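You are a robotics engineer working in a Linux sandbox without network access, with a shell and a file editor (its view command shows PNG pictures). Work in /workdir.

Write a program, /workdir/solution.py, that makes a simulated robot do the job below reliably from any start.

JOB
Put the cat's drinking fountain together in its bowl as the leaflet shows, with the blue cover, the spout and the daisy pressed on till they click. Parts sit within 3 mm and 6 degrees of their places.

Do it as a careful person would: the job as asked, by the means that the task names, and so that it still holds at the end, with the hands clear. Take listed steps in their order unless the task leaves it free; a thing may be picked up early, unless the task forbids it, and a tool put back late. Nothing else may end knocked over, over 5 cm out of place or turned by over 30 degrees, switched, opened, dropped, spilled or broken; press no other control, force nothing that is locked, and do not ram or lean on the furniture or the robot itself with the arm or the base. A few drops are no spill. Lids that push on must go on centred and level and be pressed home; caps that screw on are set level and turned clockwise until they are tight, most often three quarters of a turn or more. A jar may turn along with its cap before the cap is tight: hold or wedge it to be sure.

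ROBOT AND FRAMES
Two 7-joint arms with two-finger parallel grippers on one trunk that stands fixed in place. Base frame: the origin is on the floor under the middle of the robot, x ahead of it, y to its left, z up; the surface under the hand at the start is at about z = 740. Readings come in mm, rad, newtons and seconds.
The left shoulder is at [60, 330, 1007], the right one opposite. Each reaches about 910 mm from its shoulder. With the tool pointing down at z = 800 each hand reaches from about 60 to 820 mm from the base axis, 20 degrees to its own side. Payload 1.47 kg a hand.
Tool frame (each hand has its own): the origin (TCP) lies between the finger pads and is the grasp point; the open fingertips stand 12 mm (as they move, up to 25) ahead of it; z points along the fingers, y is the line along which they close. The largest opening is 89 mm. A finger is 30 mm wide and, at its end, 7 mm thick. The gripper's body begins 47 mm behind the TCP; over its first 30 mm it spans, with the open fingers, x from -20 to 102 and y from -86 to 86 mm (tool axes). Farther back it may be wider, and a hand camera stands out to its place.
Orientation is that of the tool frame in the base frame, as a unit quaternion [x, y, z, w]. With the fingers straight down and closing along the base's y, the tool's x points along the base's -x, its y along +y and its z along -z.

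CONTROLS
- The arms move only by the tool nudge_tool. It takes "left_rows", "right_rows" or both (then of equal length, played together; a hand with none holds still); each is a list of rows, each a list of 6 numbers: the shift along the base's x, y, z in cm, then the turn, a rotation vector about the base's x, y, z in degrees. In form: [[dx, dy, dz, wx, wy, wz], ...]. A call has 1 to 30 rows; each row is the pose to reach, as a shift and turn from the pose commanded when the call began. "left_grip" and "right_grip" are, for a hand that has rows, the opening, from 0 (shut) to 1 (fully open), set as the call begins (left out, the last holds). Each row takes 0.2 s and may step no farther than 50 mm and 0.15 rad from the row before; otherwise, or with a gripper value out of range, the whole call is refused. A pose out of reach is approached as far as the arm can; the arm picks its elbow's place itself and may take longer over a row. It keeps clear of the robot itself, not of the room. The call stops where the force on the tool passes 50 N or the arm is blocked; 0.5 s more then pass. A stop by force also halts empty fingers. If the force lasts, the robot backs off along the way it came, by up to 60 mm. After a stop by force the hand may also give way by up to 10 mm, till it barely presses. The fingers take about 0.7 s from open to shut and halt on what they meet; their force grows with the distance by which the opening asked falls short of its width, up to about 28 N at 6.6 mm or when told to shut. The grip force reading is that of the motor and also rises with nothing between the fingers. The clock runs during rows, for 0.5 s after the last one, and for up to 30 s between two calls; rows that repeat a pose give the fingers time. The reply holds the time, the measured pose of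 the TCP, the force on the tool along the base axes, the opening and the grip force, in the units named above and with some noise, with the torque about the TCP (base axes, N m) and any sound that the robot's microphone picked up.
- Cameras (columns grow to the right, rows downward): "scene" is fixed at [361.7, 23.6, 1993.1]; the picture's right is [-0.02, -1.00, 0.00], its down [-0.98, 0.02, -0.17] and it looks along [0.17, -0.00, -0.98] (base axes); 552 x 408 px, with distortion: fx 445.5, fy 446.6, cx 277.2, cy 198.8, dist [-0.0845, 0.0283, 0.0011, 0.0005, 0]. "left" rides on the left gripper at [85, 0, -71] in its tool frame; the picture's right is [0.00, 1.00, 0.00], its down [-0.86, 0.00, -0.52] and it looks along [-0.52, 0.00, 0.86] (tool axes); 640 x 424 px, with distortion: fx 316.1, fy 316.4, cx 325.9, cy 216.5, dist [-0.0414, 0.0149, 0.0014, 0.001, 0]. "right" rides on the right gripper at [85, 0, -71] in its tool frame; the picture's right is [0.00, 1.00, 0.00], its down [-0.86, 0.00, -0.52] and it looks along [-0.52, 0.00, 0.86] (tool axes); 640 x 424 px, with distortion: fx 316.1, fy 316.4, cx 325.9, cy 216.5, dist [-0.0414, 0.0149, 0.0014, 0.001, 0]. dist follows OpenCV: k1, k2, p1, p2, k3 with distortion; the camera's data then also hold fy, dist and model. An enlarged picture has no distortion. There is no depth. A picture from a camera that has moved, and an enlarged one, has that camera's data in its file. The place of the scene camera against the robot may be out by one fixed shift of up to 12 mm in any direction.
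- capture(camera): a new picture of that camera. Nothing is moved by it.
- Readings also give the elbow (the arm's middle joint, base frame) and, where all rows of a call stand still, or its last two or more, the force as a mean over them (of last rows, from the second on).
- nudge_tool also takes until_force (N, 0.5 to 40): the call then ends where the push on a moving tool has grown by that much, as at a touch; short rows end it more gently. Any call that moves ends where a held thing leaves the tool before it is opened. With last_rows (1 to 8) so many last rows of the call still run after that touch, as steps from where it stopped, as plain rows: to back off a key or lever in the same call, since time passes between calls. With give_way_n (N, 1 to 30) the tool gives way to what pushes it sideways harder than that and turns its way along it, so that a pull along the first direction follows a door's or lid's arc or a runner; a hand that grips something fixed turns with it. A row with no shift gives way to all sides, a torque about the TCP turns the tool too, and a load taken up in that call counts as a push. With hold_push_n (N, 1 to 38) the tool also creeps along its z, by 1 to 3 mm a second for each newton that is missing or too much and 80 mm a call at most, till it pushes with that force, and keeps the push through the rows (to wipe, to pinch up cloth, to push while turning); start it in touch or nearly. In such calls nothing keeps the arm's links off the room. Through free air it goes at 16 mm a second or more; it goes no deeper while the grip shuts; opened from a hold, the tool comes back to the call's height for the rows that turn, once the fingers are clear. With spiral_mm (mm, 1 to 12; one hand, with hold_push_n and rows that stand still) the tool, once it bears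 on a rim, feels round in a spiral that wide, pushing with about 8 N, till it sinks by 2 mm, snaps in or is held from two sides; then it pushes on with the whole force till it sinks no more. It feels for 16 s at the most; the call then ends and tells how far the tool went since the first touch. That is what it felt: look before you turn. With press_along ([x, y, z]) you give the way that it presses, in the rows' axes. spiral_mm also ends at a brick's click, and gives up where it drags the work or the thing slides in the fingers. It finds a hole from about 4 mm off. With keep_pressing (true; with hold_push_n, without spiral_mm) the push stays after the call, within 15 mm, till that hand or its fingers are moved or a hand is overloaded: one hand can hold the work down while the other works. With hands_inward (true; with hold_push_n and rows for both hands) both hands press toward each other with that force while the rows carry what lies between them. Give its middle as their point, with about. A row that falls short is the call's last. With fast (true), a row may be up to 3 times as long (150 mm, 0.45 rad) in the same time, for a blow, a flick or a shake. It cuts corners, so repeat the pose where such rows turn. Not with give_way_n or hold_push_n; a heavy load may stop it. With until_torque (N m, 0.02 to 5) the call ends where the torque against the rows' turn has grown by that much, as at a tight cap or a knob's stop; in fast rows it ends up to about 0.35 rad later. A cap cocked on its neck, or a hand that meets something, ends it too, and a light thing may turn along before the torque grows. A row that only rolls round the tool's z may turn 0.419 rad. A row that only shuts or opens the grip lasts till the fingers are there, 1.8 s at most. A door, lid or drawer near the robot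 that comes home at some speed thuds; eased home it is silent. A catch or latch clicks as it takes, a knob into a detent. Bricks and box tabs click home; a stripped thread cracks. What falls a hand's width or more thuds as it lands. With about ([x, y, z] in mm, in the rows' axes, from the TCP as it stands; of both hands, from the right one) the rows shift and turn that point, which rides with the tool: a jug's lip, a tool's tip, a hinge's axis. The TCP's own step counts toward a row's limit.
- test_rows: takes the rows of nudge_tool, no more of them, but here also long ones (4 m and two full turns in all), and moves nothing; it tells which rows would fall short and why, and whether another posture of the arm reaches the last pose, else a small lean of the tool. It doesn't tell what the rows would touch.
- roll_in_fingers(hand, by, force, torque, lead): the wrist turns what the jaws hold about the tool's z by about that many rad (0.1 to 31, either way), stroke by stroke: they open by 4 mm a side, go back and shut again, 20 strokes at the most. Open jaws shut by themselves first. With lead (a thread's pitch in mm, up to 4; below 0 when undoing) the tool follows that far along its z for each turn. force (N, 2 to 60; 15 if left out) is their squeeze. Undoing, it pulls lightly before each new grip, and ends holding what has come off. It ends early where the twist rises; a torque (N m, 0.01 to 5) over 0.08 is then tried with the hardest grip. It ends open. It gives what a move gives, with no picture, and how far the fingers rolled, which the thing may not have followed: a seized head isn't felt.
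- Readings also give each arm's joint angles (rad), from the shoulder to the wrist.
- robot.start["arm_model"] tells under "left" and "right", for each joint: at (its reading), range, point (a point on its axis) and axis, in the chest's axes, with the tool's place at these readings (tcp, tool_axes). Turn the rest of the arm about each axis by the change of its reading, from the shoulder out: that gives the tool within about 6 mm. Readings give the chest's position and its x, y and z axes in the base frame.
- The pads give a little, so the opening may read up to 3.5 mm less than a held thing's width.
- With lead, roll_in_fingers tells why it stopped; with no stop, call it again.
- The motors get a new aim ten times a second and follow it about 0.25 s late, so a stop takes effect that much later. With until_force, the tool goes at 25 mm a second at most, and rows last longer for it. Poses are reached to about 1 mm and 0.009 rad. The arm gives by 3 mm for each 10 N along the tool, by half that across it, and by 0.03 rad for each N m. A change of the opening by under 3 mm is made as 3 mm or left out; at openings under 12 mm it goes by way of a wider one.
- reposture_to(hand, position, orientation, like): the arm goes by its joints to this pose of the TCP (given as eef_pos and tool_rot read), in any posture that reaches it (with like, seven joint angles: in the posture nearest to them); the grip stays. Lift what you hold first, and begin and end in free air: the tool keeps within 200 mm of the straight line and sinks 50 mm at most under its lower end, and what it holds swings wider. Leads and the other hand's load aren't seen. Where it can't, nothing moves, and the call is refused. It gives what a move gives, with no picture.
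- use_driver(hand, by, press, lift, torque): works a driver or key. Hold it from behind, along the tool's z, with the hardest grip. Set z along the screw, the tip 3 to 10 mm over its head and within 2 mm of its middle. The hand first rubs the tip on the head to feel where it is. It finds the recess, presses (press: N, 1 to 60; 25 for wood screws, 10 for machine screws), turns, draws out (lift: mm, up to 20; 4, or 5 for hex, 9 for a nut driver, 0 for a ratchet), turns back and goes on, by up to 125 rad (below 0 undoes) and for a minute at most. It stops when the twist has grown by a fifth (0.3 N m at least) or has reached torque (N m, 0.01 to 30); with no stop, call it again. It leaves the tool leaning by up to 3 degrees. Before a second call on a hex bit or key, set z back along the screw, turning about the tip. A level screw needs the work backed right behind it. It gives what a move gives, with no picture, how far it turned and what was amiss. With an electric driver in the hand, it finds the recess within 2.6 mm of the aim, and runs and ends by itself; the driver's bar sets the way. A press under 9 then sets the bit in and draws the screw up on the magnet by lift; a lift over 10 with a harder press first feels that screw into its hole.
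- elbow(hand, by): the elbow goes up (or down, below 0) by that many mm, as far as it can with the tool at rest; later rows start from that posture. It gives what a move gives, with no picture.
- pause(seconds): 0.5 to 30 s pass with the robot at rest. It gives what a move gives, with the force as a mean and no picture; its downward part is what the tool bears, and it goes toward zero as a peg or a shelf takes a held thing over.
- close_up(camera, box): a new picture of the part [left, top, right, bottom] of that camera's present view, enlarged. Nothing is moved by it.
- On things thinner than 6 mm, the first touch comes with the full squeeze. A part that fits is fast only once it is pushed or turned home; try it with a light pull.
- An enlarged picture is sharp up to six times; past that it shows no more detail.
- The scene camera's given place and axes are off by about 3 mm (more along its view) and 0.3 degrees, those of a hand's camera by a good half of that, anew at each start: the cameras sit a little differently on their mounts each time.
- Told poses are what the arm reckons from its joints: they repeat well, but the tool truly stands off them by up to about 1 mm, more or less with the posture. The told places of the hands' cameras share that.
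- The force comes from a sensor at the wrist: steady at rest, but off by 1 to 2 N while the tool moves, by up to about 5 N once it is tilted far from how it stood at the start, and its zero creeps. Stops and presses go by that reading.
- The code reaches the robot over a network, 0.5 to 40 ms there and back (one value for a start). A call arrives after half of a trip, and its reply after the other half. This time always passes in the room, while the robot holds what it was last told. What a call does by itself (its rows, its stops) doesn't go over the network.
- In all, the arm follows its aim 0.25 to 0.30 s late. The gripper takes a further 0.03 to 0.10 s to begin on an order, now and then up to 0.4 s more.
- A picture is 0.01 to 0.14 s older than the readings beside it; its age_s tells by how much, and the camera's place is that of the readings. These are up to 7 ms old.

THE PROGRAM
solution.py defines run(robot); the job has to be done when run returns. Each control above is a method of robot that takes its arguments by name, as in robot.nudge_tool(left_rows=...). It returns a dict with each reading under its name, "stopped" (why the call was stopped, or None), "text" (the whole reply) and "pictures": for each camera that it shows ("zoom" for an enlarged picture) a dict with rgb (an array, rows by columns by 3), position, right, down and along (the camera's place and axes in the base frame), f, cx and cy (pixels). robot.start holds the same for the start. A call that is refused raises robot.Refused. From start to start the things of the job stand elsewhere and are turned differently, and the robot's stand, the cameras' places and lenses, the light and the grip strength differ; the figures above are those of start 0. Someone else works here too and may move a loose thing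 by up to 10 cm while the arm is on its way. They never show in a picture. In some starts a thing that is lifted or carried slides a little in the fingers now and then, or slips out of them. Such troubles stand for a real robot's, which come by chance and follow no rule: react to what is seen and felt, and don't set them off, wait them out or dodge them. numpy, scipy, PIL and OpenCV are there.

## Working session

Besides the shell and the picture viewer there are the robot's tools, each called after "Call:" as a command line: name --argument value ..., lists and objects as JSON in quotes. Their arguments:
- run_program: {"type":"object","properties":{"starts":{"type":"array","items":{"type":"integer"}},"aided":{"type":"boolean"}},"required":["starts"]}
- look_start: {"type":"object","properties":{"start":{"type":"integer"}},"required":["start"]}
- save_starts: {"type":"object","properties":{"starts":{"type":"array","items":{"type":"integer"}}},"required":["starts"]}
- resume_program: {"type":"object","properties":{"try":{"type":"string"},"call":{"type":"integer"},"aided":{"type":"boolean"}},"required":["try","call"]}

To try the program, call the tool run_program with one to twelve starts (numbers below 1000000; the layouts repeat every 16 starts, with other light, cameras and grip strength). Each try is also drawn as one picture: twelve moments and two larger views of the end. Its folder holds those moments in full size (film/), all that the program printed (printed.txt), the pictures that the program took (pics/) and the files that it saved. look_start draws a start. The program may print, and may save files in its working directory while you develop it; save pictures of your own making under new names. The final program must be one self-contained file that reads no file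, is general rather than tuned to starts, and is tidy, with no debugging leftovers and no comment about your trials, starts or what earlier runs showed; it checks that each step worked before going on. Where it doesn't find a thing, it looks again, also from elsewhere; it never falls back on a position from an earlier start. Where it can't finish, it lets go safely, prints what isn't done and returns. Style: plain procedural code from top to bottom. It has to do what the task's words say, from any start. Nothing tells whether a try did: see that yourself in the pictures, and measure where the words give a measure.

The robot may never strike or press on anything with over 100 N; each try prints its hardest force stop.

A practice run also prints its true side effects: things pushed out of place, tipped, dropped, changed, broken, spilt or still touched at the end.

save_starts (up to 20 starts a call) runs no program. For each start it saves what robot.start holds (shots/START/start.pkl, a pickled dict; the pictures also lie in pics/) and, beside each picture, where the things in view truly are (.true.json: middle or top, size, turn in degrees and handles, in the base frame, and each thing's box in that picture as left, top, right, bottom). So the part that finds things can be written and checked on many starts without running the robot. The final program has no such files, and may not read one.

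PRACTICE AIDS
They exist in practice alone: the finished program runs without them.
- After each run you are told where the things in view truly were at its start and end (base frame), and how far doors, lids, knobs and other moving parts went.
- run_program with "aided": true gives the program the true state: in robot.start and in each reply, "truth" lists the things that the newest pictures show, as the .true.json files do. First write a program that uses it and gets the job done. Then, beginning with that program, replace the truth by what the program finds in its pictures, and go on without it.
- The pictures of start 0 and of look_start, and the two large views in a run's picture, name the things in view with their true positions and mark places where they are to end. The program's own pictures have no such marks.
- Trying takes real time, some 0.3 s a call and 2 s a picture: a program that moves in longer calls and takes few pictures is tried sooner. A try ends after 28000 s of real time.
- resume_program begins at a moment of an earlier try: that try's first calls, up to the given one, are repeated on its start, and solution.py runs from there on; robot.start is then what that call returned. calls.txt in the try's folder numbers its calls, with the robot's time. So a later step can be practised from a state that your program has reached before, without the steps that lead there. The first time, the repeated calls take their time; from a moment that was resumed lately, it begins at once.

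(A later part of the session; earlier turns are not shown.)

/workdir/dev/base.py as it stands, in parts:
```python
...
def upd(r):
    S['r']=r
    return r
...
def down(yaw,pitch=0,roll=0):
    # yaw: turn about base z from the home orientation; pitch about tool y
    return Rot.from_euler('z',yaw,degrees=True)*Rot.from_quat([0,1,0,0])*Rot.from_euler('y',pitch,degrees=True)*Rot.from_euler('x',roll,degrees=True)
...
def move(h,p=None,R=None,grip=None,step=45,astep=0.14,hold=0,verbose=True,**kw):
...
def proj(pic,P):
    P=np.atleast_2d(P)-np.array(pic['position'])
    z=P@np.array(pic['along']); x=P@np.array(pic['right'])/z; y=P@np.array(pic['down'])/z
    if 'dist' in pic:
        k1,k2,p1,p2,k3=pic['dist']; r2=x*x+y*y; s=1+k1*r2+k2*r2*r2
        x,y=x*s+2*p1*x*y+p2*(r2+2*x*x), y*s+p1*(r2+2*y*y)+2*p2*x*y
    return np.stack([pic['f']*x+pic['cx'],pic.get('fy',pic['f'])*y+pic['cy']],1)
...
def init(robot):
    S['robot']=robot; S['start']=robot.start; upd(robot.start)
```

Call:
run_program --starts '[0]' --aided true

```text
start 0: the program ran to its end; ended at 65 s after 62 calls; force stops 0; side effects: none; picture: runs/003_start0/film.png
truly, at the start (base frame, mm): cordless pump motor middle [555.0, 206.0, 756.0], turned 174.0 degrees; pump rotor middle [425.0, -96.0, 753.0], turned -178.0 degrees; foam ring middle [462.0, 99.0, 749.0], turned -107.0 degrees; filter tray middle [768.0, 250.0, 753.0], turned 12.0 degrees; carbon filter middle [575.0, 386.0, 752.0], turned 163.0 degrees; carbon filter middle [486.0, -357.0, 752.0], turned -124.0 degrees; drinking dish middle [839.0, -380.0, 748.0], turned 30.0 degrees; rotor cover middle [490.0, -96.0, 753.0], turned 33.0 degrees; riser spout middle [569.0, -146.0, 779.0], turned -101.0 degrees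; plastic daisy middle [836.0, -29.0, 754.0], turned 122.0 degrees; fountain bowl middle [630.0, 0.0, 785.0], turned -90.0 degrees
truly, at the end (base frame, mm): cordless pump motor middle [555.0, 206.0, 756.0], turned 174.0 degrees; pump rotor middle [425.0, -96.0, 753.0], turned -178.0 degrees; foam ring middle [462.0, 99.0, 749.0], turned -107.0 degrees; filter tray middle [768.0, 250.0, 753.0], turned 12.0 degrees; carbon filter middle [575.0, 386.0, 752.0], turned 163.0 degrees; carbon filter middle [486.0, -357.0, 752.0], turned -124.0 degrees; drinking dish middle [839.0, -380.0, 748.0], turned 30.0 degrees; rotor cover middle [490.0, -96.0, 753.0], turned 33.0 degrees; riser spout middle [569.0, -146.0, 779.0], turned -101.0 degrees; plastic daisy middle [836.0, -29.0, 754.0], turned 122.0 degrees; fountain bowl middle [630.0, 0.0, 785.0], turned -90.0 degrees; leaflet middle [1005.0, 4.0, 873.0], turned -89.0 degrees
1.0, -0.001, 0.003] F=[0.1, 0.0, 0.0] M=[0.01, 0.03, 0.0] gap=88.8 gf=0.1 stop=None pics=[]
move [461.5 -96.  920. ] -> t=45.2 right p=[461.5, -95.0, 919.8] q=[-0.001, 1.0, 0.001, 0.0] F=[0.0, -0.2, 0.1] M=[0.03, 0.01, -0.01] gap=88.8 gf=0.1 stop=None pics=[]
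move [461.5 -96.  794.8] -> t=46.5 right p=[462.0, -96.6, 795.0] q=[0.0, 1.0, 0.0, -0.001] F=[-0.4, -0.2, 0.0] M=[0.04, -0.05, 0.0] gap=88.8 gf=0.0 stop=None pics=[]
move [462.  -96.6 920. ] -> t=47.7 right p=[462.0, -97.1, 920.0] q=[0.0, 1.0, 0.002, 0.001] F=[0.0, 0.1, 0.0] M=[-0.01, 0.01, -0.01] gap=88.8 gf=0.1 stop=None pics=[]
move [ 534.1 -146.   920. ] -> t=48.7 right p=[533.6, -145.0, 920.8] q=[0.0, 1.0, 0.0, -0.003] F=[-0.1, 0.2, 0.0] M=[-0.01, -0.02, 0.01] gap=88.8 gf=0.1 stop=None pics=[]
move [ 534.1 -146.   868.1] -> t=49.8 right p=[534.7, -146.7, 867.5] q=[0.0, 1.0, -0.002, 0.001] F=[0.0, 0.1, 0.2] M=[-0.01, 0.01, -0.01] gap=88.8 gf=0.0 stop=None pics=[]
move [ 534.7 -146.7  920. ] -> t=50.8 right p=[534.3, -146.9, 920.3] q=[0.0, 1.0, -0.001, 0.002] F=[-0.8, -0.2, 0.2] M=[0.04, -0.11, -0.02] gap=88.8 gf=0.2 stop=None pics=[]
move [806.3 -29.  920. ] -> t=52.9 right p=[714.4, -68.5, 919.7] q=[0.003, 1.0, -0.001, 0.001] F=[-0.2, -0.2, -0.1] M=[0.03, -0.03, 0.0] gap=88.8 gf=0.1 stop=None pics=[]
move [806.3 -29.  808.5] -> t=53.8 right p=[715.3, -68.0, 916.9] q=[0.003, 1.0, -0.001, 0.002] F=[-0.2, -0.1, -0.1] M=[0.03, -0.03, -0.01] gap=88.8 gf=0.1 stop=None pics=[]
move [715.3 -68.  920. ] -> t=54.5 right p=[715.1, -69.2, 919.9] q=[0.003, 1.0, -0.001, 0.002] F=[0.0, 0.1, 0.0] M=[-0.01, 0.0, 0.0] gap=88.8 gf=0.1 stop=None pics=[]
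move [ 780.1 -380.   920. ] -> t=57.3 right p=[765.1, -310.4, 919.5] q=[-0.001, 1.0, -0.002, 0.002] F=[-0.2, -0.1, -0.1] M=[0.01, -0.03, 0.0] gap=88.8 gf=0.0 stop=None pics=[]
move [ 780.1 -380.   869.1] -> t=58.4 right p=[772.8, -353.1, 889.3] q=[-0.001, 1.0, 0.002, 0.004] F=[-0.1, 0.0, 0.2] M=[0.01, -0.02, 0.0] gap=88.8 gf=0.2 stop=None pics=[]
move [ 772.8 -353.1  920. ] -> t=60.0 right p=[770.7, -355.5, 897.7] q=[-0.002, 1.0, 0.002, 0.003] F=[-0.1, -0.1, 0.0] M=[0.02, -0.01, 0.0] gap=88.8 gf=0.1 stop=None pics=[]
move [633.7   0.  939.8] -> t=63.1 right p=[634.8, -1.2, 940.4] q=[0.004, 1.0, 0.002, 0.004] F=[-0.1, 0.1, 0.0] M=[-0.01, -0.02, 0.0] gap=88.8 gf=0.1 stop=None pics=[]
move [633.7   0.  939.8] -> t=64.8 right p=[632.8, 0.7, 940.3] q=[-0.001, 1.0, 0.002, -0.001] F=[-0.1, -0.2, 0.0] M=[0.03, -0.01, -0.01] gap=88.8 gf=0.0 stop=None pics=[]
48.8979127407074
```

```bash
cd /workdir; cut -c1-260 runs/003_start0/printed.txt | head -70; ls runs/003_start0/pics; cat > dev/mont.py <<'EOF'
import sys,cv2,numpy as np,glob
def mont(files,out,cols=3,w=None,label=True):
    ims=[]
    for f in files:
        im=cv2.imread(f) if isinstance(f,str) else f.copy()
        if w: im=cv2.resize(im,(w,int(im.shape[0]*w/im.shape[1])),interpolation=cv2.INTER_AREA if w<im.shape[1] else cv2.INTER_CUBIC)
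        if label and isinstance(f,str): cv2.putText(im,'/'.join(f.split('/')[-3::2])[-30:],(4,14),0,0.45,(0,0,255),1)
        ims.append(im)
    H=max(i.shape[0] for i in ims); W=max(i.shape[1] for i in ims)
    rows=(len(ims)+cols-1)//cols
    a=np.zeros((rows*H,cols*W,3),np.uint8)
    for k,im in enumerate(ims):
        a[k//cols*H:k//cols*H+im.shape[0],k%cols*W:k%cols*W+im.shape[1]]=im
    cv2.imwrite(out,a)
if __name__=='__main__':
    mont(sys.argv[4:],sys.argv[1],int(sys.argv[2]),int(sys.argv[3]) or None)
EOF
f=(runs/003_start0/pics/*zoom.png); python3 dev/mont.py pics/m1.png 3 0 ${f[@]:0:9};  python3 dev/mont.py pics/m2.png 3 0 ${f[@]:9:9}
```

```text
/workdir/runs/003_start0 ['.link', 'solution.py', 'printed.txt', 'pics']
move [ 450.  250. 1000.] -> t=1.0 left p=[449.2, 249.9, 999.7] q=[0.0, 1.0, -0.001, 0.0] F=[0.0, 0.0, 0.1] M=[-0.01, 0.02, -0.01] gap=88.8 gf=0.1 stop=None pics=[]
t: 1.0
left_eef_pos: [449.2, 249.9, 999.7]
left_tool_rot: [0.0, 1.0, -0.001, 0.0]
left_force: [0.0, 0.0, 0.1]
left_moment: [-0.01, 0.02, -0.01]
left_finger_gap: 88.8
left_grasp_force: 0.1
left_joint angles: [0.599, -0.281, -0.36, 2.217, -0.103, 1.19, -2.85]
left_elbow: [42.0, 363.9, 1302.1]
right_eef_pos: [437.6, -150.0, 1021.6]
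right_tool_rot: [-0.001, 1.0, 0.0, 0.0]
right_force: [-0.3, -0.2, -0.1]
right_moment: [0.02, -0.05, -0.01]
right_finger_gap: 88.8
right_grasp_force: 0.0
right_joint angles: [1.454, -0.337, -0.887, 2.089, -0.271, 1.281, -2.468]
right_elbow: [93.0, -400.1, 1294.0]
left joints allow a turn about the tool's z of: [0.175, -6.109]
chest position: [0.0, -0.1, 1006.9]
chest axes: [[1.0, 0.0, 0.0001], [0.0, 1.0, 0.0], [-0.0001, 0.0, 1.0]] dict_keys(['stopped', 'text', 't', 'left_eef_pos', 'left_tool_rot', 'left_force', 'left_moment', 'left_finger_gap', 'left_grasp_force', 'left_joint angles', 'left_elbow', 'right_eef_pos', '
move [449.2 249.9 999.7] -> t=1.7 left p=[449.7, 249.8, 1000.0] q=[0.0, 1.0, 0.0, 0.0] F=[-0.1, -0.2, -0.1] M=[0.03, 0.0, 0.0] gap=88.8 gf=0.1 stop=None pics=[]
move [590.1 206.  920. ] -> t=3.8 left p=[590.2, 206.2, 920.9] q=[0.0, 1.0, 0.0, 0.0] F=[-0.1, -0.1, -0.2] M=[0.01, -0.01, 0.0] gap=88.8 gf=0.1 stop=None pics=[]
move [590.1 206.  847.5] -> t=5.0 left p=[590.1, 205.8, 847.7] q=[0.0, 1.0, 0.0, 0.0] F=[0.0, 0.1, -0.1] M=[-0.01, 0.01, 0.0] gap=88.8 gf=0.0 stop=None pics=[]
move [590.1 205.8 920. ] -> t=6.7 left p=[589.8, 206.0, 918.0] q=[0.0, 1.0, 0.001, 0.0] F=[0.0, -0.1, 0.1] M=[0.01, 0.0, 0.0] gap=88.8 gf=0.1 stop=None pics=[]
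move [555.  235.7 920. ] -> t=8.9 left p=[570.6, 224.2, 920.6] q=[0.446, 0.895, -0.002, 0.003] F=[-0.2, 0.0, -0.3] M=[0.01, 0.01, 0.0] gap=88.8 gf=0.1 stop=None pics=[]
move [555.  235.7 810.5] -> t=9.7 left p=[569.8, 222.9, 919.7] q=[0.445, 0.895, -0.002, -0.001] F=[-0.1, 0.1, 0.0] M=[-0.02, 0.0, -0.01] gap=88.8 gf=0.1 stop=None pics=[]
move [569.8 222.9 920. ] -> t=10.5 left p=[569.8, 222.9, 919.7] q=[0.445, 0.895, -0.002, -0.001] F=[-0.1, 0.1, 0.0] M=[-0.02, 0.0, 0.0] gap=88.8 gf=0.2 stop=None pics=[]
move [497.1  99.  920. ] -> t=12.4 left p=[497.3, 99.2, 920.4] q=[0.002, 1.0, 0.003, 0.0] F=[-0.1, 0.3, -0.1] M=[-0.05, -0.01, 0.0] gap=88.8 gf=0.1 stop=None pics=[]
move [497.1  99.  840.5] -> t=13.6 left p=[496.6, 98.9, 840.4] q=[-0.002, 1.0, -0.001, 0.0] F=[-0.2, 0.2, 0.1] M=[-0.03, -0.02, 0.0] gap=88.8 gf=0.0 stop=None pics=[]
move [496.6  98.9 920. ] -> t=14.5 left p=[496.8, 99.2, 920.1] q=[-0.002, 1.0, -0.002, 0.0] F=[0.1, 0.4, -0.2] M=[-0.07, 0.03, 0.0] gap=88.8 gf=0.1 stop=None pics=[]
move [785.4 250.  920. ] -> t=16.9 left p=[756.7, 237.2, 920.6] q=[-0.001, 1.0, 0.0, 0.001] F=[-0.4, 0.8, -0.5] M=[-0.11, -0.05, 0.0] gap=88.8 gf=0.0 stop=None pics=[]
move [785.4 250.  901.8] -> t=17.9 left p=[758.4, 237.5, 918.2] q=[0.0, 1.0, -0.001, 0.001] F=[-0.1, 0.1, 0.1] M=[-0.01, -0.01, -0.01] gap=88.8 gf=0.1 stop=None pics=[]
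move [758.4 237.5 920. ] -> t=18.7 left p=[758.0, 238.0, 920.4] q=[0.0, 1.0, 0.0, 0.002] F=[-0.1, 0.0, 0.0] M=[0.01, -0.01, 0.0] gap=88.8 gf=0.1 stop=None pics=[]
move [697.8 250.  920. ] -> t=19.9 left p=[698.0, 250.2, 919.6] q=[0.0, 1.0, 0.0, 0.002] F=[-0.3, 0.3, -0.5] M=[-0.04, -0.03, -0.01] gap=88.8 gf=0.2 stop=None pics=[]
move [697.8 250.  851.8] -> t=21.1 left p=[697.9, 249.4, 852.2] q=[0.001, 1.0, 0.0, -0.002] F=[0.0, 0.1, 0.1] M=[-0.02, 0.01, 0.0] gap=88.8 gf=0.1 stop=None pics=[]
move [697.9 249.4 920. ] -> t=22.2 left p=[697.8, 248.5, 919.9] q=[0.001, 1.0, 0.0, -0.001] F=[-0.2, -0.2, 0.0] M=[0.01, -0.02, 0.0] gap=88.8 gf=0.0 stop=None pics=[]
move [601.2 386.  920. ] -> t=24.3 left p=[602.1, 385.3, 920.5] q=[0.001, 1.0, 0.0, -0.002] F=[0.0, 0.1, 0.0] M=[-0.01, 0.0, 0.0] gap=88.8 gf=0.1 stop=None pics=[]
move [601.2 386.  872.2] -> t=26.2 left p=[600.5, 387.5, 872.8] q=[-0.003, 1.0, 0.0, 0.001] F=[0.0, -0.2, 0.0] M=[0.02, 0.0, 0.0] gap=88.8 gf=0.1 stop=None pics=[]
move [600.5 387.5 920. ] -> t=27.2 left p=[600.5, 387.4, 919.5] q=[-0.003, 1.0, 0.0, 0.001] F=[0.1, 0.2, -0.4] M=[-0.02, 0.02, 0.0] gap=88.8 gf=0.0 stop=None pics=[]
move [563.1 353.2 920. ] -> t=29.6 left p=[562.9, 353.3, 919.6] q=[-0.573, 0.82, 0.001, -0.001] F=[0.0, -0.1, 0.2] M=[0.01, 0.01, 0.0] gap=88.8 gf=0.1 stop=None pics=[]
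move [563.1 353.2 841.1] -> t=30.7 left p=[563.4, 353.1, 842.0] q=[-0.572, 0.82, -0.001, 0.001] F=[0.0, -0.1, 0.0] M=[0.01, 0.01, 0.0] gap=88.8 gf=0.0 stop=None pics=[]
move [ 450.  300. 1000.] -> t=33.1 left p=[449.7, 300.4, 999.9] q=[-0.001, 1.0, 0.0, 0.002] F=[-0.1, -0.2, 0.0] M=[0.03, 0.0, -0.01] gap=88.8 gf=0.1 stop=None pics=[]
move [ 437.4 -150.2 1021.5] -> t=33.8 right p=[437.4, -150.1, 1021.5] q=[-0.001, 1.0, 0.0, 0.0] F=[-0.2, -0.2, 0.2] M=[0.03, -0.04, 0.0] gap=88.8 gf=0.0 stop=None pics=[]
move [463. -96. 920.] -> t=35.1 right p=[463.2, -96.0, 919.8] q=[-0.001, 1.0, -0.001, -0.001] F=[-0.1, 0.0, 0.1] M=[0.01, -0.01, 0.0] gap=88.8 gf=0.1 stop=None pics=[]
move [463.  -96.  834.9] -> t=36.2 right p=[463.2, -96.9, 834.6] q=[0.003, 1.0, 0.002, 0.001] F=[-0.1, -0.1, 0.2] M=[0.02, -0.01, 0.0] gap=88.8 gf=0.1 stop=None pics=[]
move [463.2 -96.9 920. ] -> t=37.4 right p=[463.1, -95.9, 920.6] q=[0.003, 1.0, 0.003, 0.002] F=[0.0, -0.5, 0.1] M=[0.08, -0.01, 0.0] gap=88.8 gf=0.2 stop=None pics=[]
move [396.5 -96.  920. ] -> t=38.3 right p=[396.0, -95.3, 920.7] q=[-0.002, 1.0, -0.002, 0.003] F=[-0.3, -0.1, 0.1] M=[0.03, -0.03, 0.0] gap=88.8 gf=0.1 stop=None pics=[]
move [396.5 -96.  794.8] -> t=39.7 right p=[396.6, -96.6, 794.1] q=[-0.002, 1.0, -0.002, -0.003] F=[-0.2, 0.0, 0.0] M=[0.0, -0.02, -0.01] gap=88.8 gf=0.1 stop=None pics=[]
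move [396.6 -96.6 920. ] -> t=40.8 right p=[396.9, -97.6, 919.7] q=[-0.001, 1.0, 0.002, -0.004] F=[0.0, 0.1, -0.2] M=[0.0, 0.01, 0.01] gap=88.8 gf=0.0 stop=None pics=[]
move [528. -96. 920.] -> t=42.0 right p=[528.6, -95.1, 920.4] q=[0.001, 1.0, -0.002, -0.003] F=[0.2, 0.2, -0.3] M=[-0.04, 0.01, -0.01] gap=88.8 gf=0.0 stop=None pics=[]
move [528.  -96.  834.9] -> t=43.1 right p=[527.6, -96.5, 834.6] q=[0.0, 1.0, -0.003, 0.002] F=[-0.2, 0.0, 0.2] M=[0.01, -0.04, -0.01] gap=88.8 gf=0.1 stop=None pics=[]
move [527.6 -96.5 920. ] -> t=44.1 right p=[526.9, -96.4, 919.9] q=[0.0, 1.0, -0.001, 0.003] F=[0.1, 0.0, 0.0] M=[0.01, 0.03, 0.0] gap=88.8 gf=0.1 stop=None pics=[]
move [461.5 -96.  920. ] -> t=45.2 right p=[461.5, -95.0, 919.8] q=[-0.001, 1.0, 0.001, 0.0] F=[0.0, -0.2, 0.1] M=[0.03, 0.01, -0.01] gap=88.8 gf=0.1 stop=None pics=[]
move [461.5 -96.  794.8] -> t=46.5 right p=[462.0, -96.6, 795.0] q=[0.0, 1.0, 0.0, -0.001] F=[-0.4, -0.2, 0.0] M=[0.04, -0.05, 0.0] gap=88.8 gf=0.0 stop=None pics=[]
move [462.  -96.6 920. ] -> t=47.7 right p=[462.0, -97.1, 920.0] q=[0.0, 1.0, 0.002, 0.001] F=[0.0, 0.1, 0.0] M=[-0.01, 0.01, -0.01] gap=88.8 gf=0.1 stop=None pics=[]
move [ 534.1 -146.   920. ] -> t=48.7 right p=[533.6, -145.0, 920.8] q=[0.0, 1.0, 0.0, -0.003] F=[-0.1, 0.2, 0.0] M=[-0.01, -0.02, 0.01] gap=88.8 gf=0.1 stop=None pics=[]
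move [ 534.1 -146.   868.1] -> t=49.8 right p=[534.7, -146.7, 867.5] q=[0.0, 1.0, -0.002, 0.001] F=[0.0, 0.1, 0.2] M=[-0.01, 0.01, -0.01] gap=88.8 gf=0.0 stop=None pics=[]
move [ 534.7 -146.7  920. ] -> t=50.8 right p=[534.3, -146.9, 920.3] q=[0.0, 1.0, -0.001, 0.002] F=[-0.8, -0.2, 0.2] M=[0.04, -0.11, -0.02] gap=88.8 gf=0.2 stop=None pics=[]
move [806.3 -29.  920. ] -> t=52.9 right p=[714.4, -68.5, 919.7] q=[0.003, 1.0, -0.001, 0.001] F=[-0.2, -0.2, -0.1] M=[0.03, -0.03, 0.0] gap=88.8 gf=0.1 stop=None pics=[]
move [806.3 -29.  808.5] -> t=53.8 right p=[715.3, -68.0, 916.9] q=[0.003, 1.0, -0.001, 0.002] F=[-0.2, -0.1, -0.1] M=[0.03, -0.03, -0.01] gap=88.8 gf=0.1 stop=None pics=[]
move [715.3 -68.  920. ] -> t=54.5 right p=[715.1, -69.2, 919.9] q=[0.003, 1.0, -0.001, 0.002] F=[0.0, 0.1, 0.0] M=[-0.01, 0.0, 0.0] gap=88.8 gf=0.1 stop=None pics=[]
move [ 780.1 -380.   920. ] -> t=57.3 right p=[765.1, -310.4, 919.5] q=[-0.001, 1.0, -0.002, 0.002] F=[-0.2, -0.1, -0.1] M=[0.01, -0.03, 0.0] gap=88.8 gf=0.0 stop=None pics=[]
move [ 780.1 -380.   869.1] -> t=58.4 right p=[772.8, -353.1, 889.3] q=[-0.001, 1.0, 0.002, 0.004] F=[-0.1, 0.0, 0.2] M=[0.01, -0.02, 0.0] gap=88.8 gf=0.2 stop=None pics=[]
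move [ 772.8 -353.1  920. ] -> t=60.0 right p=[770.7, -355.5, 897.7] q=[-0.002, 1.0, 0.002, 0.003] F=[-0.1, -0.1, 0.0] M=[0.02, -0.01, 0.0] gap=88.8 gf=0.1 stop=None pics=[]
move [633.7   0.  939.8] -> t=63.1 right p=[634.8, -1.2, 940.4] q=[0.004, 1.0, 0.002, 0.004] F=[-0.1, 0.1, 0.0] M=[-0.01, -0.02, 0.0] gap=88.8 gf=0.1 stop=None pics=[]
move [633.7   0.  939.8] -> t=64.8 right p=[632.8, 0.7, 940.3] q=[-0.001, 1.0, 0.002, -0.001] F=[-0.1, -0.2, 0.0] M=[0.03, -0.01, -0.01] gap=88.8 gf=0.0 stop=None pics=[]
48.8979127407074
000_left.json
000_left.png
000_right.json
000_right.png
000_scene.json
000_scene.png
005_zoom.json
005_zoom.png
010_zoom.json
010_zoom.png
015_zoom.json
015_zoom.png
020_zoom.json
020_zoom.png
024_zoom.json
024_zoom.png
029_zoom.json
029_zoom.png
034_zoom.json
034_zoom.png
040_zoom.json
040_zoom.png
044_zoom.json
044_zoom.png
049_zoom.json
049_zoom.png
054_zoom.json
054_zoom.png
058_zoom.json
058_zoom.png
063_zoom.json
063_zoom.png
068_zoom.json
068_zoom.png
073_zoom.json
073_zoom.png
```

View /workdir/pics/m1.png

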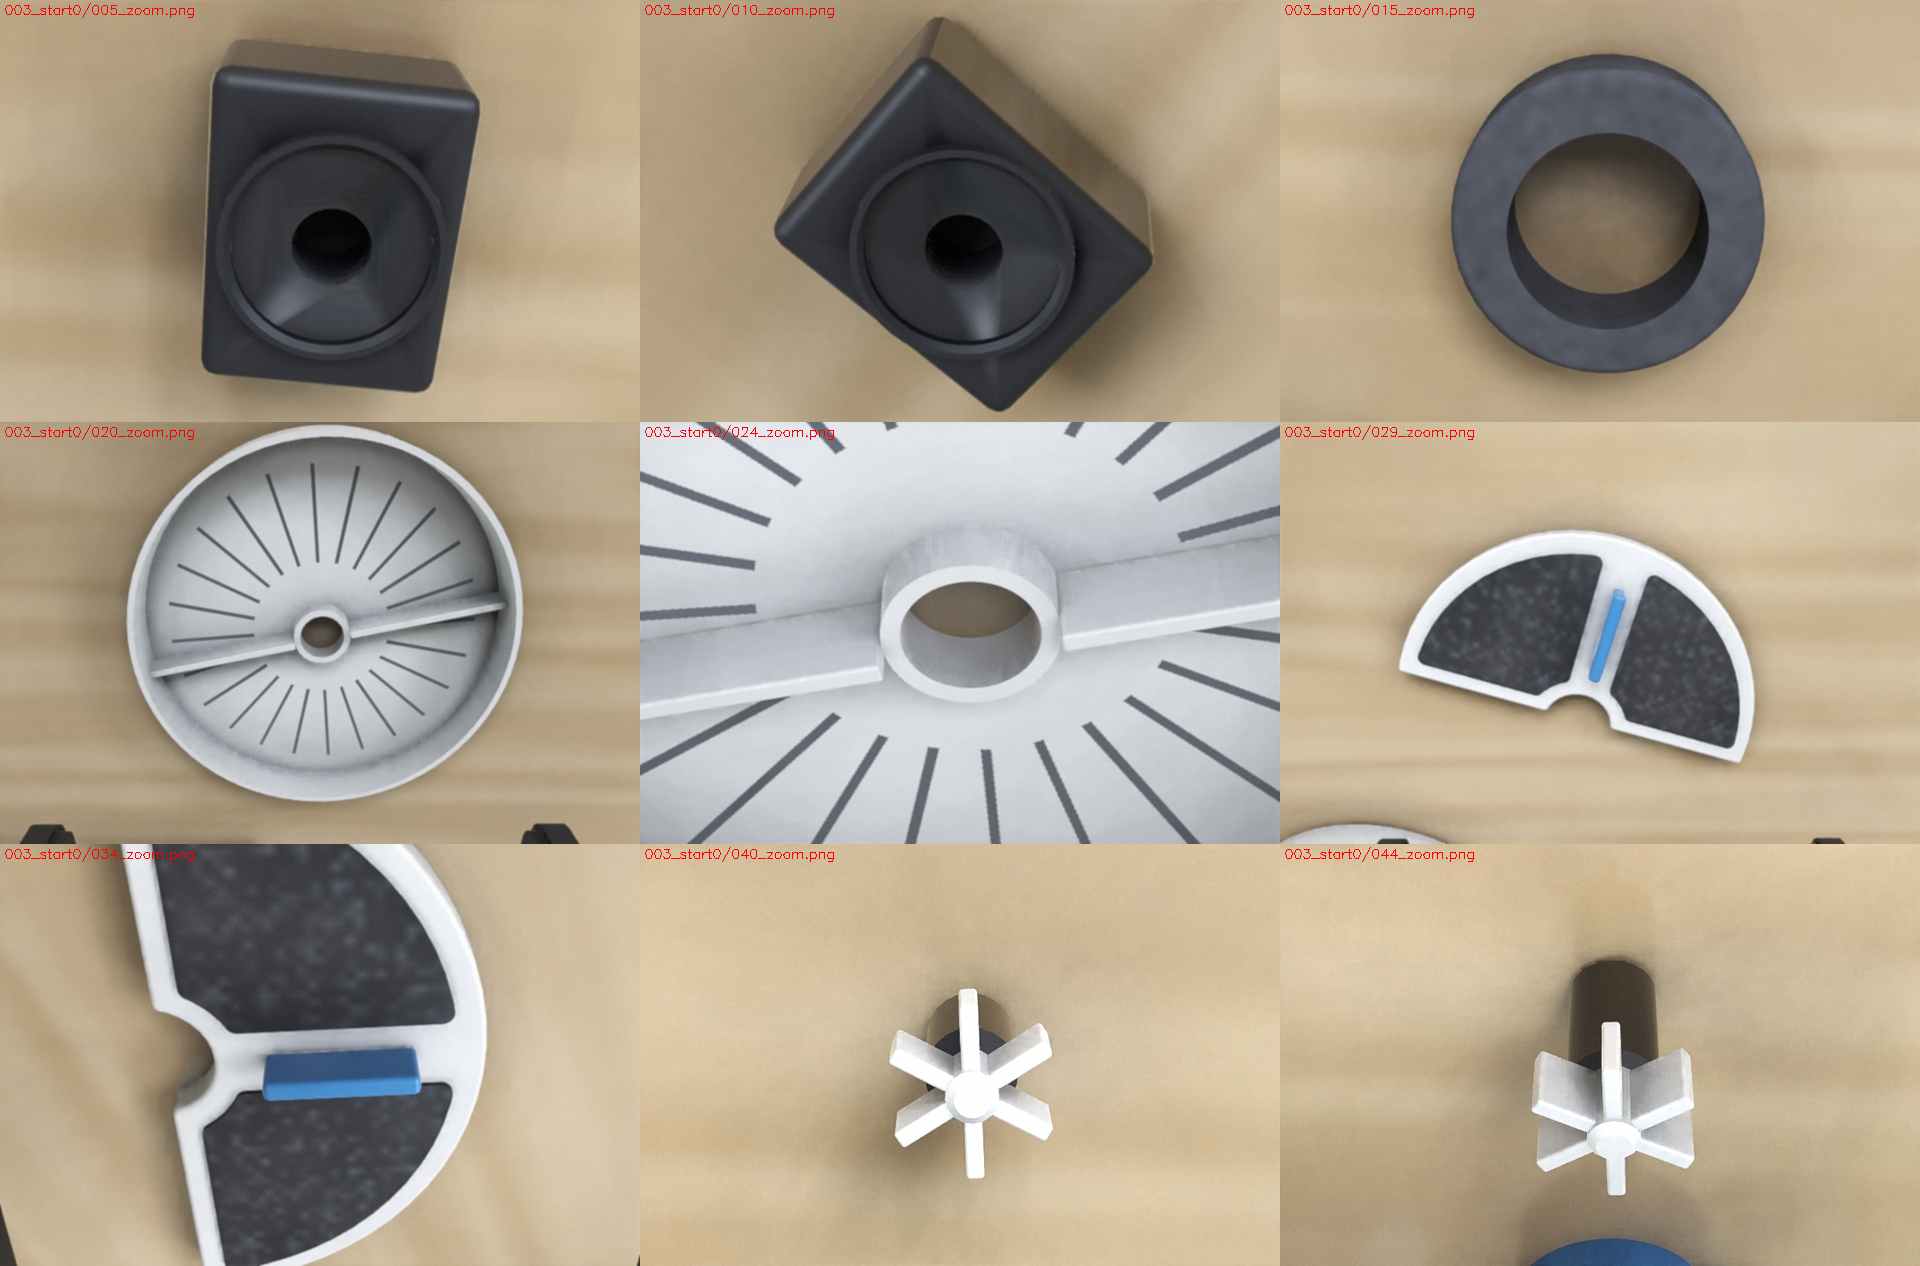

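View /workdir/pics/m2.png

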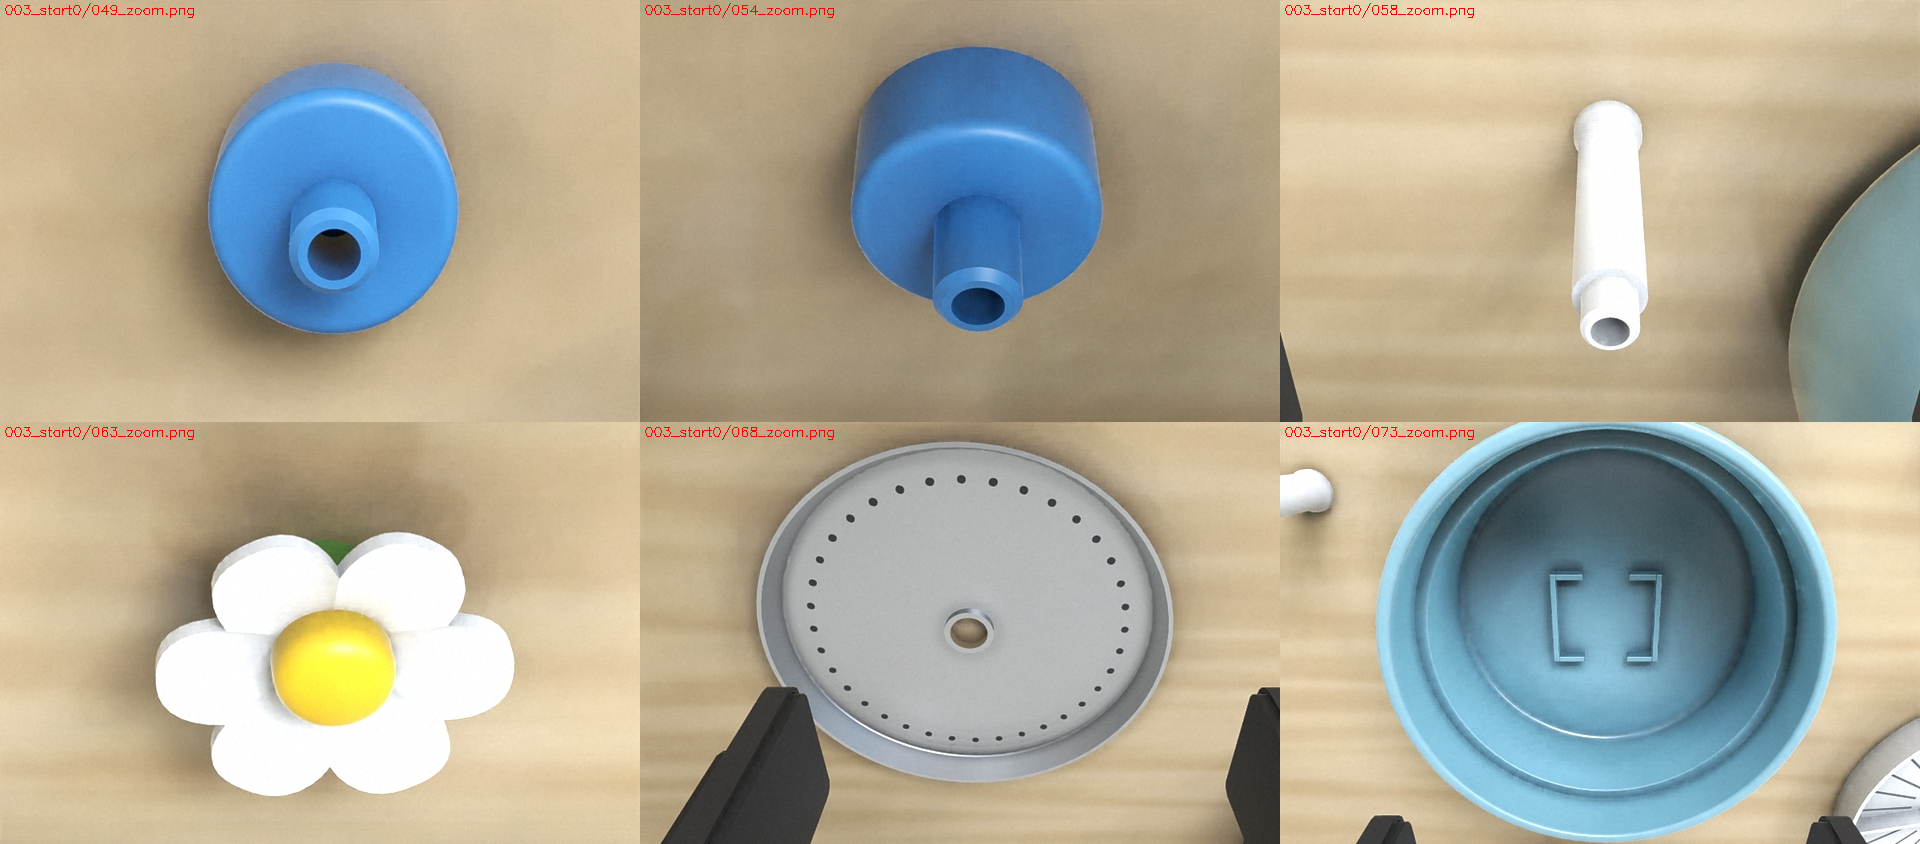

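```bash
cd /workdir; cat > dev/e2.py <<'EOF'
def run(robot):
    init(robot)
    sc=robot.start['pictures']['scene']
    def sz(P,rad):
        uv=proj(sc,P)[0]; d=(np.array(P)-sc['position'])@sc['along']; s=rad*sc['f']/d
        robot.close_up(camera='scene',box=[int(uv[0]-s*1.35),int(uv[1]-s),int(uv[0]+s*1.35),int(uv[1]+s)])
    move('left',[400,450,1050],down(0))
    # tool z along +y, tool y up (side view), then tool x up (front view)
    R1=Rot.from_matrix(np.array([[-1,0,0],[0,0,1],[0,1,0]]).T)
    r=upd(robot.reposture_to(hand='right',position=[450,100,1150],orientation=list(R1.as_quat())));print(r['text'])
    sz([450,20,1150],130)
    sz([450,80,1150],65)
    move('right',grip=0,hold=4)
    sz([450,80,1150],65)
    R2=Rot.from_matrix(np.array([[0,0,-1],[-1,0,0],[0,1,0]]).T)
    print(np.linalg.det(R2.as_matrix()))
    r=upd(robot.reposture_to(hand='right',position=[450,100,1150],orientation=list(R2.as_quat())));print(r['text'])
    sz([450,20,1150],130)
    sz([450,70,1150],75)
    robot.capture(camera='right')
    for g in [0.2,0.4,0.6,0.8,1.0]:
        move('right',grip=g,hold=4)
        sz([450,70,1150],85)
    r=robot.test_rows(right_rows=[[60,0,0,0,0,0]]); print(r)
    r=robot.test_rows(right_rows=[[5,0,0,0,0,0]]); print(r)
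EOF
cat dev/base.py dev/e2.py > solution.py
```

```text
(no output)
```

Call:
run_program --starts '[0]' --aided true

```text
start 0: the program ran to its end; ended at 22 s after 22 calls; force stops 0; side effects: none; picture: runs/004_start0/film.png
truly, at the start (base frame, mm): cordless pump motor middle [555.0, 206.0, 756.0], turned 174.0 degrees; pump rotor middle [425.0, -96.0, 753.0], turned -178.0 degrees; foam ring middle [462.0, 99.0, 749.0], turned -107.0 degrees; filter tray middle [768.0, 250.0, 753.0], turned 12.0 degrees; carbon filter middle [575.0, 386.0, 752.0], turned 163.0 degrees; carbon filter middle [486.0, -357.0, 752.0], turned -124.0 degrees; drinking dish middle [839.0, -380.0, 748.0], turned 30.0 degrees; rotor cover middle [490.0, -96.0, 753.0], turned 33.0 degrees; riser spout middle [569.0, -146.0, 779.0], turned -101.0 degrees; plastic daisy middle [836.0, -29.0, 754.0], turned 122.0 degrees; fountain bowl middle [630.0, 0.0, 785.0], turned -90.0 degrees
truly, at the end (base frame, mm): cordless pump motor middle [555.0, 206.0, 756.0], turned 174.0 degrees; pump rotor middle [425.0, -96.0, 753.0], turned -178.0 degrees; foam ring middle [462.0, 99.0, 749.0], turned -107.0 degrees; filter tray middle [768.0, 250.0, 753.0], turned 12.0 degrees; carbon filter middle [575.0, 386.0, 752.0], turned 163.0 degrees; carbon filter middle [486.0, -357.0, 752.0], turned -124.0 degrees; drinking dish middle [839.0, -380.0, 748.0], turned 30.0 degrees; rotor cover middle [490.0, -96.0, 753.0], turned 33.0 degrees; riser spout middle [569.0, -146.0, 779.0], turned -101.0 degrees; plastic daisy middle [836.0, -29.0, 754.0], turned 122.0 degrees; fountain bowl middle [630.0, 0.0, 785.0], turned -90.0 degrees
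 'size': [78.0, 161.0, 24.0], 'yaw': -124.0, 'tilt': 0, 'foot_top_z': [740.0, 764.0]}, {'name': 'drinking dish', 'centre': [839.0, -380.0, 748.0], 'size': [192.0, 192.0, 16.0], 'yaw': 30.0, 'tilt': 0, 'foot_top_z': [740.0, 756.0]}, {'name': 'rotor cover', 'centre': [490.0, -96.0, 753.0], 'size': [30.0, 30.0, 27.0], 'yaw': 33.0, 'tilt': 0, 'foot_top_z': [740.0, 767.0]}, {'name': 'riser spout', 'centre': [569.0, -146.0, 779.0], 'size': [19.0, 19.0, 78.0], 'yaw': -101.0, 'tilt': 0, 'foot_top_z': [740.0, 818.0]}, {'name': 'plastic daisy', 'centre': [836.0, -29.0, 754.0], 'size': [54.0, 54.0, 28.0], 'yaw': 122.0, 'tilt': 0, 'foot_top_z': [740.0, 768.0]}, {'name': 'fountain bowl', 'centre': [630.0, 0.0, 785.0], 'size': [184.0, 184.0, 90.0], 'yaw': -90.0, 'tilt': 0, 'foot_top_z': [740.0, 830.0]}], 'pictures': {}}
{'stopped': None, 'text': 'every row is in reach', 'every row is in reach': '', 'truth': [{'name': 'cordless pump motor', 'centre': [555.0, 206.0, 756.0], 'size': [50.0, 40.0, 33.0], 'yaw': 174.0, 'tilt': 0, 'foot_top_z': [740.0, 773.0]}, {'name': 'pump rotor', 'centre': [425.0, -96.0, 753.0], 'size': [20.0, 18.0, 26.0], 'yaw': -178.0, 'tilt': 0, 'foot_top_z': [740.0, 766.0]}, {'name': 'foam ring', 'centre': [462.0, 99.0, 749.0], 'size': [58.0, 58.0, 18.0], 'yaw': -107.0, 'tilt': 0, 'foot_top_z': [740.0, 758.0]}, {'name': 'filter tray', 'centre': [768.0, 250.0, 753.0], 'size': [171.0, 171.0, 26.0], 'yaw': 12.0, 'tilt': 0, 'foot_top_z': [740.0, 766.0]}, {'name': 'carbon filter', 'centre': [575.0, 386.0, 752.0], 'size': [78.0, 161.0, 24.0], 'yaw': 163.0, 'tilt': 0, 'foot_top_z': [740.0, 764.0]}, {'name': 'carbon filter', 'centre': [486.0, -357.0, 752.0], 'size': [78.0, 161.0, 24.0], 'yaw': -124.0, 'tilt': 0, 'foot_top_z': [740.0, 764.0]}, {'name': 'drinking dish', 'centre':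 [839.0, -380.0, 748.0], 'size': [192.0, 192.0, 16.0], 'yaw': 30.0, 'tilt': 0, 'foot_top_z': [740.0, 756.0]}, {'name': 'rotor cover', 'centre': [490.0, -96.0, 753.0], 'size': [30.0, 30.0, 27.0], 'yaw': 33.0, 'tilt': 0, 'foot_top_z': [740.0, 767.0]}, {'name': 'riser spout', 'centre': [569.0, -146.0, 779.0], 'size': [19.0, 19.0, 78.0], 'yaw': -101.0, 'tilt': 0, 'foot_top_z': [740.0, 818.0]}, {'name': 'plastic daisy', 'centre': [836.0, -29.0, 754.0], 'size': [54.0, 54.0, 28.0], 'yaw': 122.0, 'tilt': 0, 'foot_top_z': [740.0, 768.0]}, {'name': 'fountain bowl', 'centre': [630.0, 0.0, 785.0], 'size': [184.0, 184.0, 90.0], 'yaw': -90.0, 'tilt': 0, 'foot_top_z': [740.0, 830.0]}], 'pictures': {}}
```

```bash
cd /workdir; cut -c1-300 runs/004_start0/printed.txt | grep -v left_ ; f=(runs/004_start0/pics/*zoom.png); python3 dev/mont.py pics/m1.png 3 0 ${f[@]} runs/004_start0/pics/0[1-9]*right.png; ls runs/004_start0/pics
```

```text
move [ 400.  450. 1050.] -> t=2.0 left p=[399.5, 449.9, 1050.0] q=[0.0, 1.0, -0.001, 0.0] F=[0.1, -0.1, -0.3] M=[-0.01, 0.02, 0.0] gap=88.8 gf=0.1 stop=None pics=[]
t: 8.3
right_eef_pos: [450.0, 99.8, 1149.8]
right_tool_rot: [0.003, 0.707, 0.707, 0.0]
right_force: [-0.1, -1.6, 1.4]
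right_moment: [-0.19, 0.0, -0.01]
right_finger_gap: 88.8
right_grasp_force: 0.1
right_joint angles: [0.789, -0.042, -0.272, 2.149, 1.848, 1.124, 2.539]
right_elbow: [97.1, -313.0, 1301.9]
chest position: [0.0, 0.0, 1006.9]
chest axes: [[1.0, 0.0, 0.0], [0.0, 1.0, 0.0], [0.0, 0.0, 1.0]]
move [ 450.    99.8 1149.8] -> t=10.5 right p=[449.9, 99.9, 1149.8] q=[0.002, 0.707, 0.707, 0.001] F=[0.0, -1.4, 1.4] M=[-0.19, 0.0, 0.0] gap=0.0 gf=22.5 stop=None pics=[]
1.0
t: 13.0
right_eef_pos: [450.1, 99.8, 1150.3]
right_tool_rot: [-0.5, 0.501, 0.499, 0.5]
right_force: [0.1, -1.6, 1.4]
right_moment: [-0.18, -0.01, 0.02]
right_finger_gap: 0.0
right_grasp_force: 22.1
right_joint angles: [0.747, -0.042, -0.23, 2.147, 1.845, 1.122, 0.972]
right_elbow: [96.0, -312.9, 1302.0]
chest position: [0.0, 0.0, 1006.9]
chest axes: [[1.0, 0.0, 0.0], [0.0, 1.0, 0.0], [0.0, 0.0, 1.0]]
move [ 450.1   99.8 1150.3] -> t=14.9 right p=[450.2, 99.7, 1150.3] q=[-0.499, 0.502, 0.499, 0.5] F=[0.1, -1.6, 1.4] M=[-0.19, -0.01, 0.02] gap=18.1 gf=0.0 stop=None pics=[]
move [ 450.2   99.7 1150.3] -> t=16.7 right p=[450.2, 99.7, 1150.2] q=[-0.499, 0.502, 0.499, 0.5] F=[0.0, -1.6, 1.4] M=[-0.2, -0.01, 0.02] gap=36.0 gf=0.0 stop=None pics=[]
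move [ 450.2   99.7 1150.2] -> t=18.5 right p=[450.2, 99.7, 1150.3] q=[-0.499, 0.502, 0.499, 0.5] F=[0.0, -1.6, 1.3] M=[-0.18, -0.01, 0.01] gap=52.8 gf=0.0 stop=None pics=[]
move [ 450.2   99.7 1150.3] -> t=20.2 right p=[450.2, 99.7, 1150.2] q=[-0.5, 0.502, 0.499, 0.499] F=[0.0, -1.6, 1.3] M=[-0.17, -0.01, 0.0] gap=70.8 gf=0.0 stop=None pics=[]
move [ 450.2   99.7 1150.2] -> t=22.0 right p=[450.2, 99.7, 1150.2] q=[-0.499, 0.502, 0.499, 0.5] F=[0.0, -1.5, 1.4] M=[-0.19, -0.01, 0.01] gap=88.8 gf=0.1 stop=None pics=[]
{'stopped': None, 'text': 'right hand would fall short: row 1 (row 1: the arm is stretched; short by 307.0 mm and 0.0 rad; no clear posture reaches the last pose from here)', 'right hand would fall short': 'row 1 (row 1: the arm is stretched; short by 307.0 mm and 0.0 rad; no clear posture reaches t
{'stopped': None, 'text': 'every row is in reach', 'every row is in reach': '', 'truth': [{'name': 'cordless pump motor', 'centre': [555.0, 206.0, 756.0], 'size': [50.0, 40.0, 33.0], 'yaw': 174.0, 'tilt': 0, 'foot_top_z': [740.0, 773.0]}, {'name': 'pump rotor', 'centre': [425.0, -96.0, 753.0], 'size
000_left.json
000_left.png
000_right.json
000_right.png
000_scene.json
000_scene.png
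004_zoom.json
004_zoom.png
005_zoom.json
005_zoom.png
007_zoom.json
007_zoom.png
009_zoom.json
009_zoom.png
010_zoom.json
010_zoom.png
011_right.json
011_right.png
014_zoom.json
014_zoom.png
016_zoom.json
016_zoom.png
018_zoom.json
018_zoom.png
021_zoom.json
021_zoom.png
023_zoom.json
023_zoom.png
```

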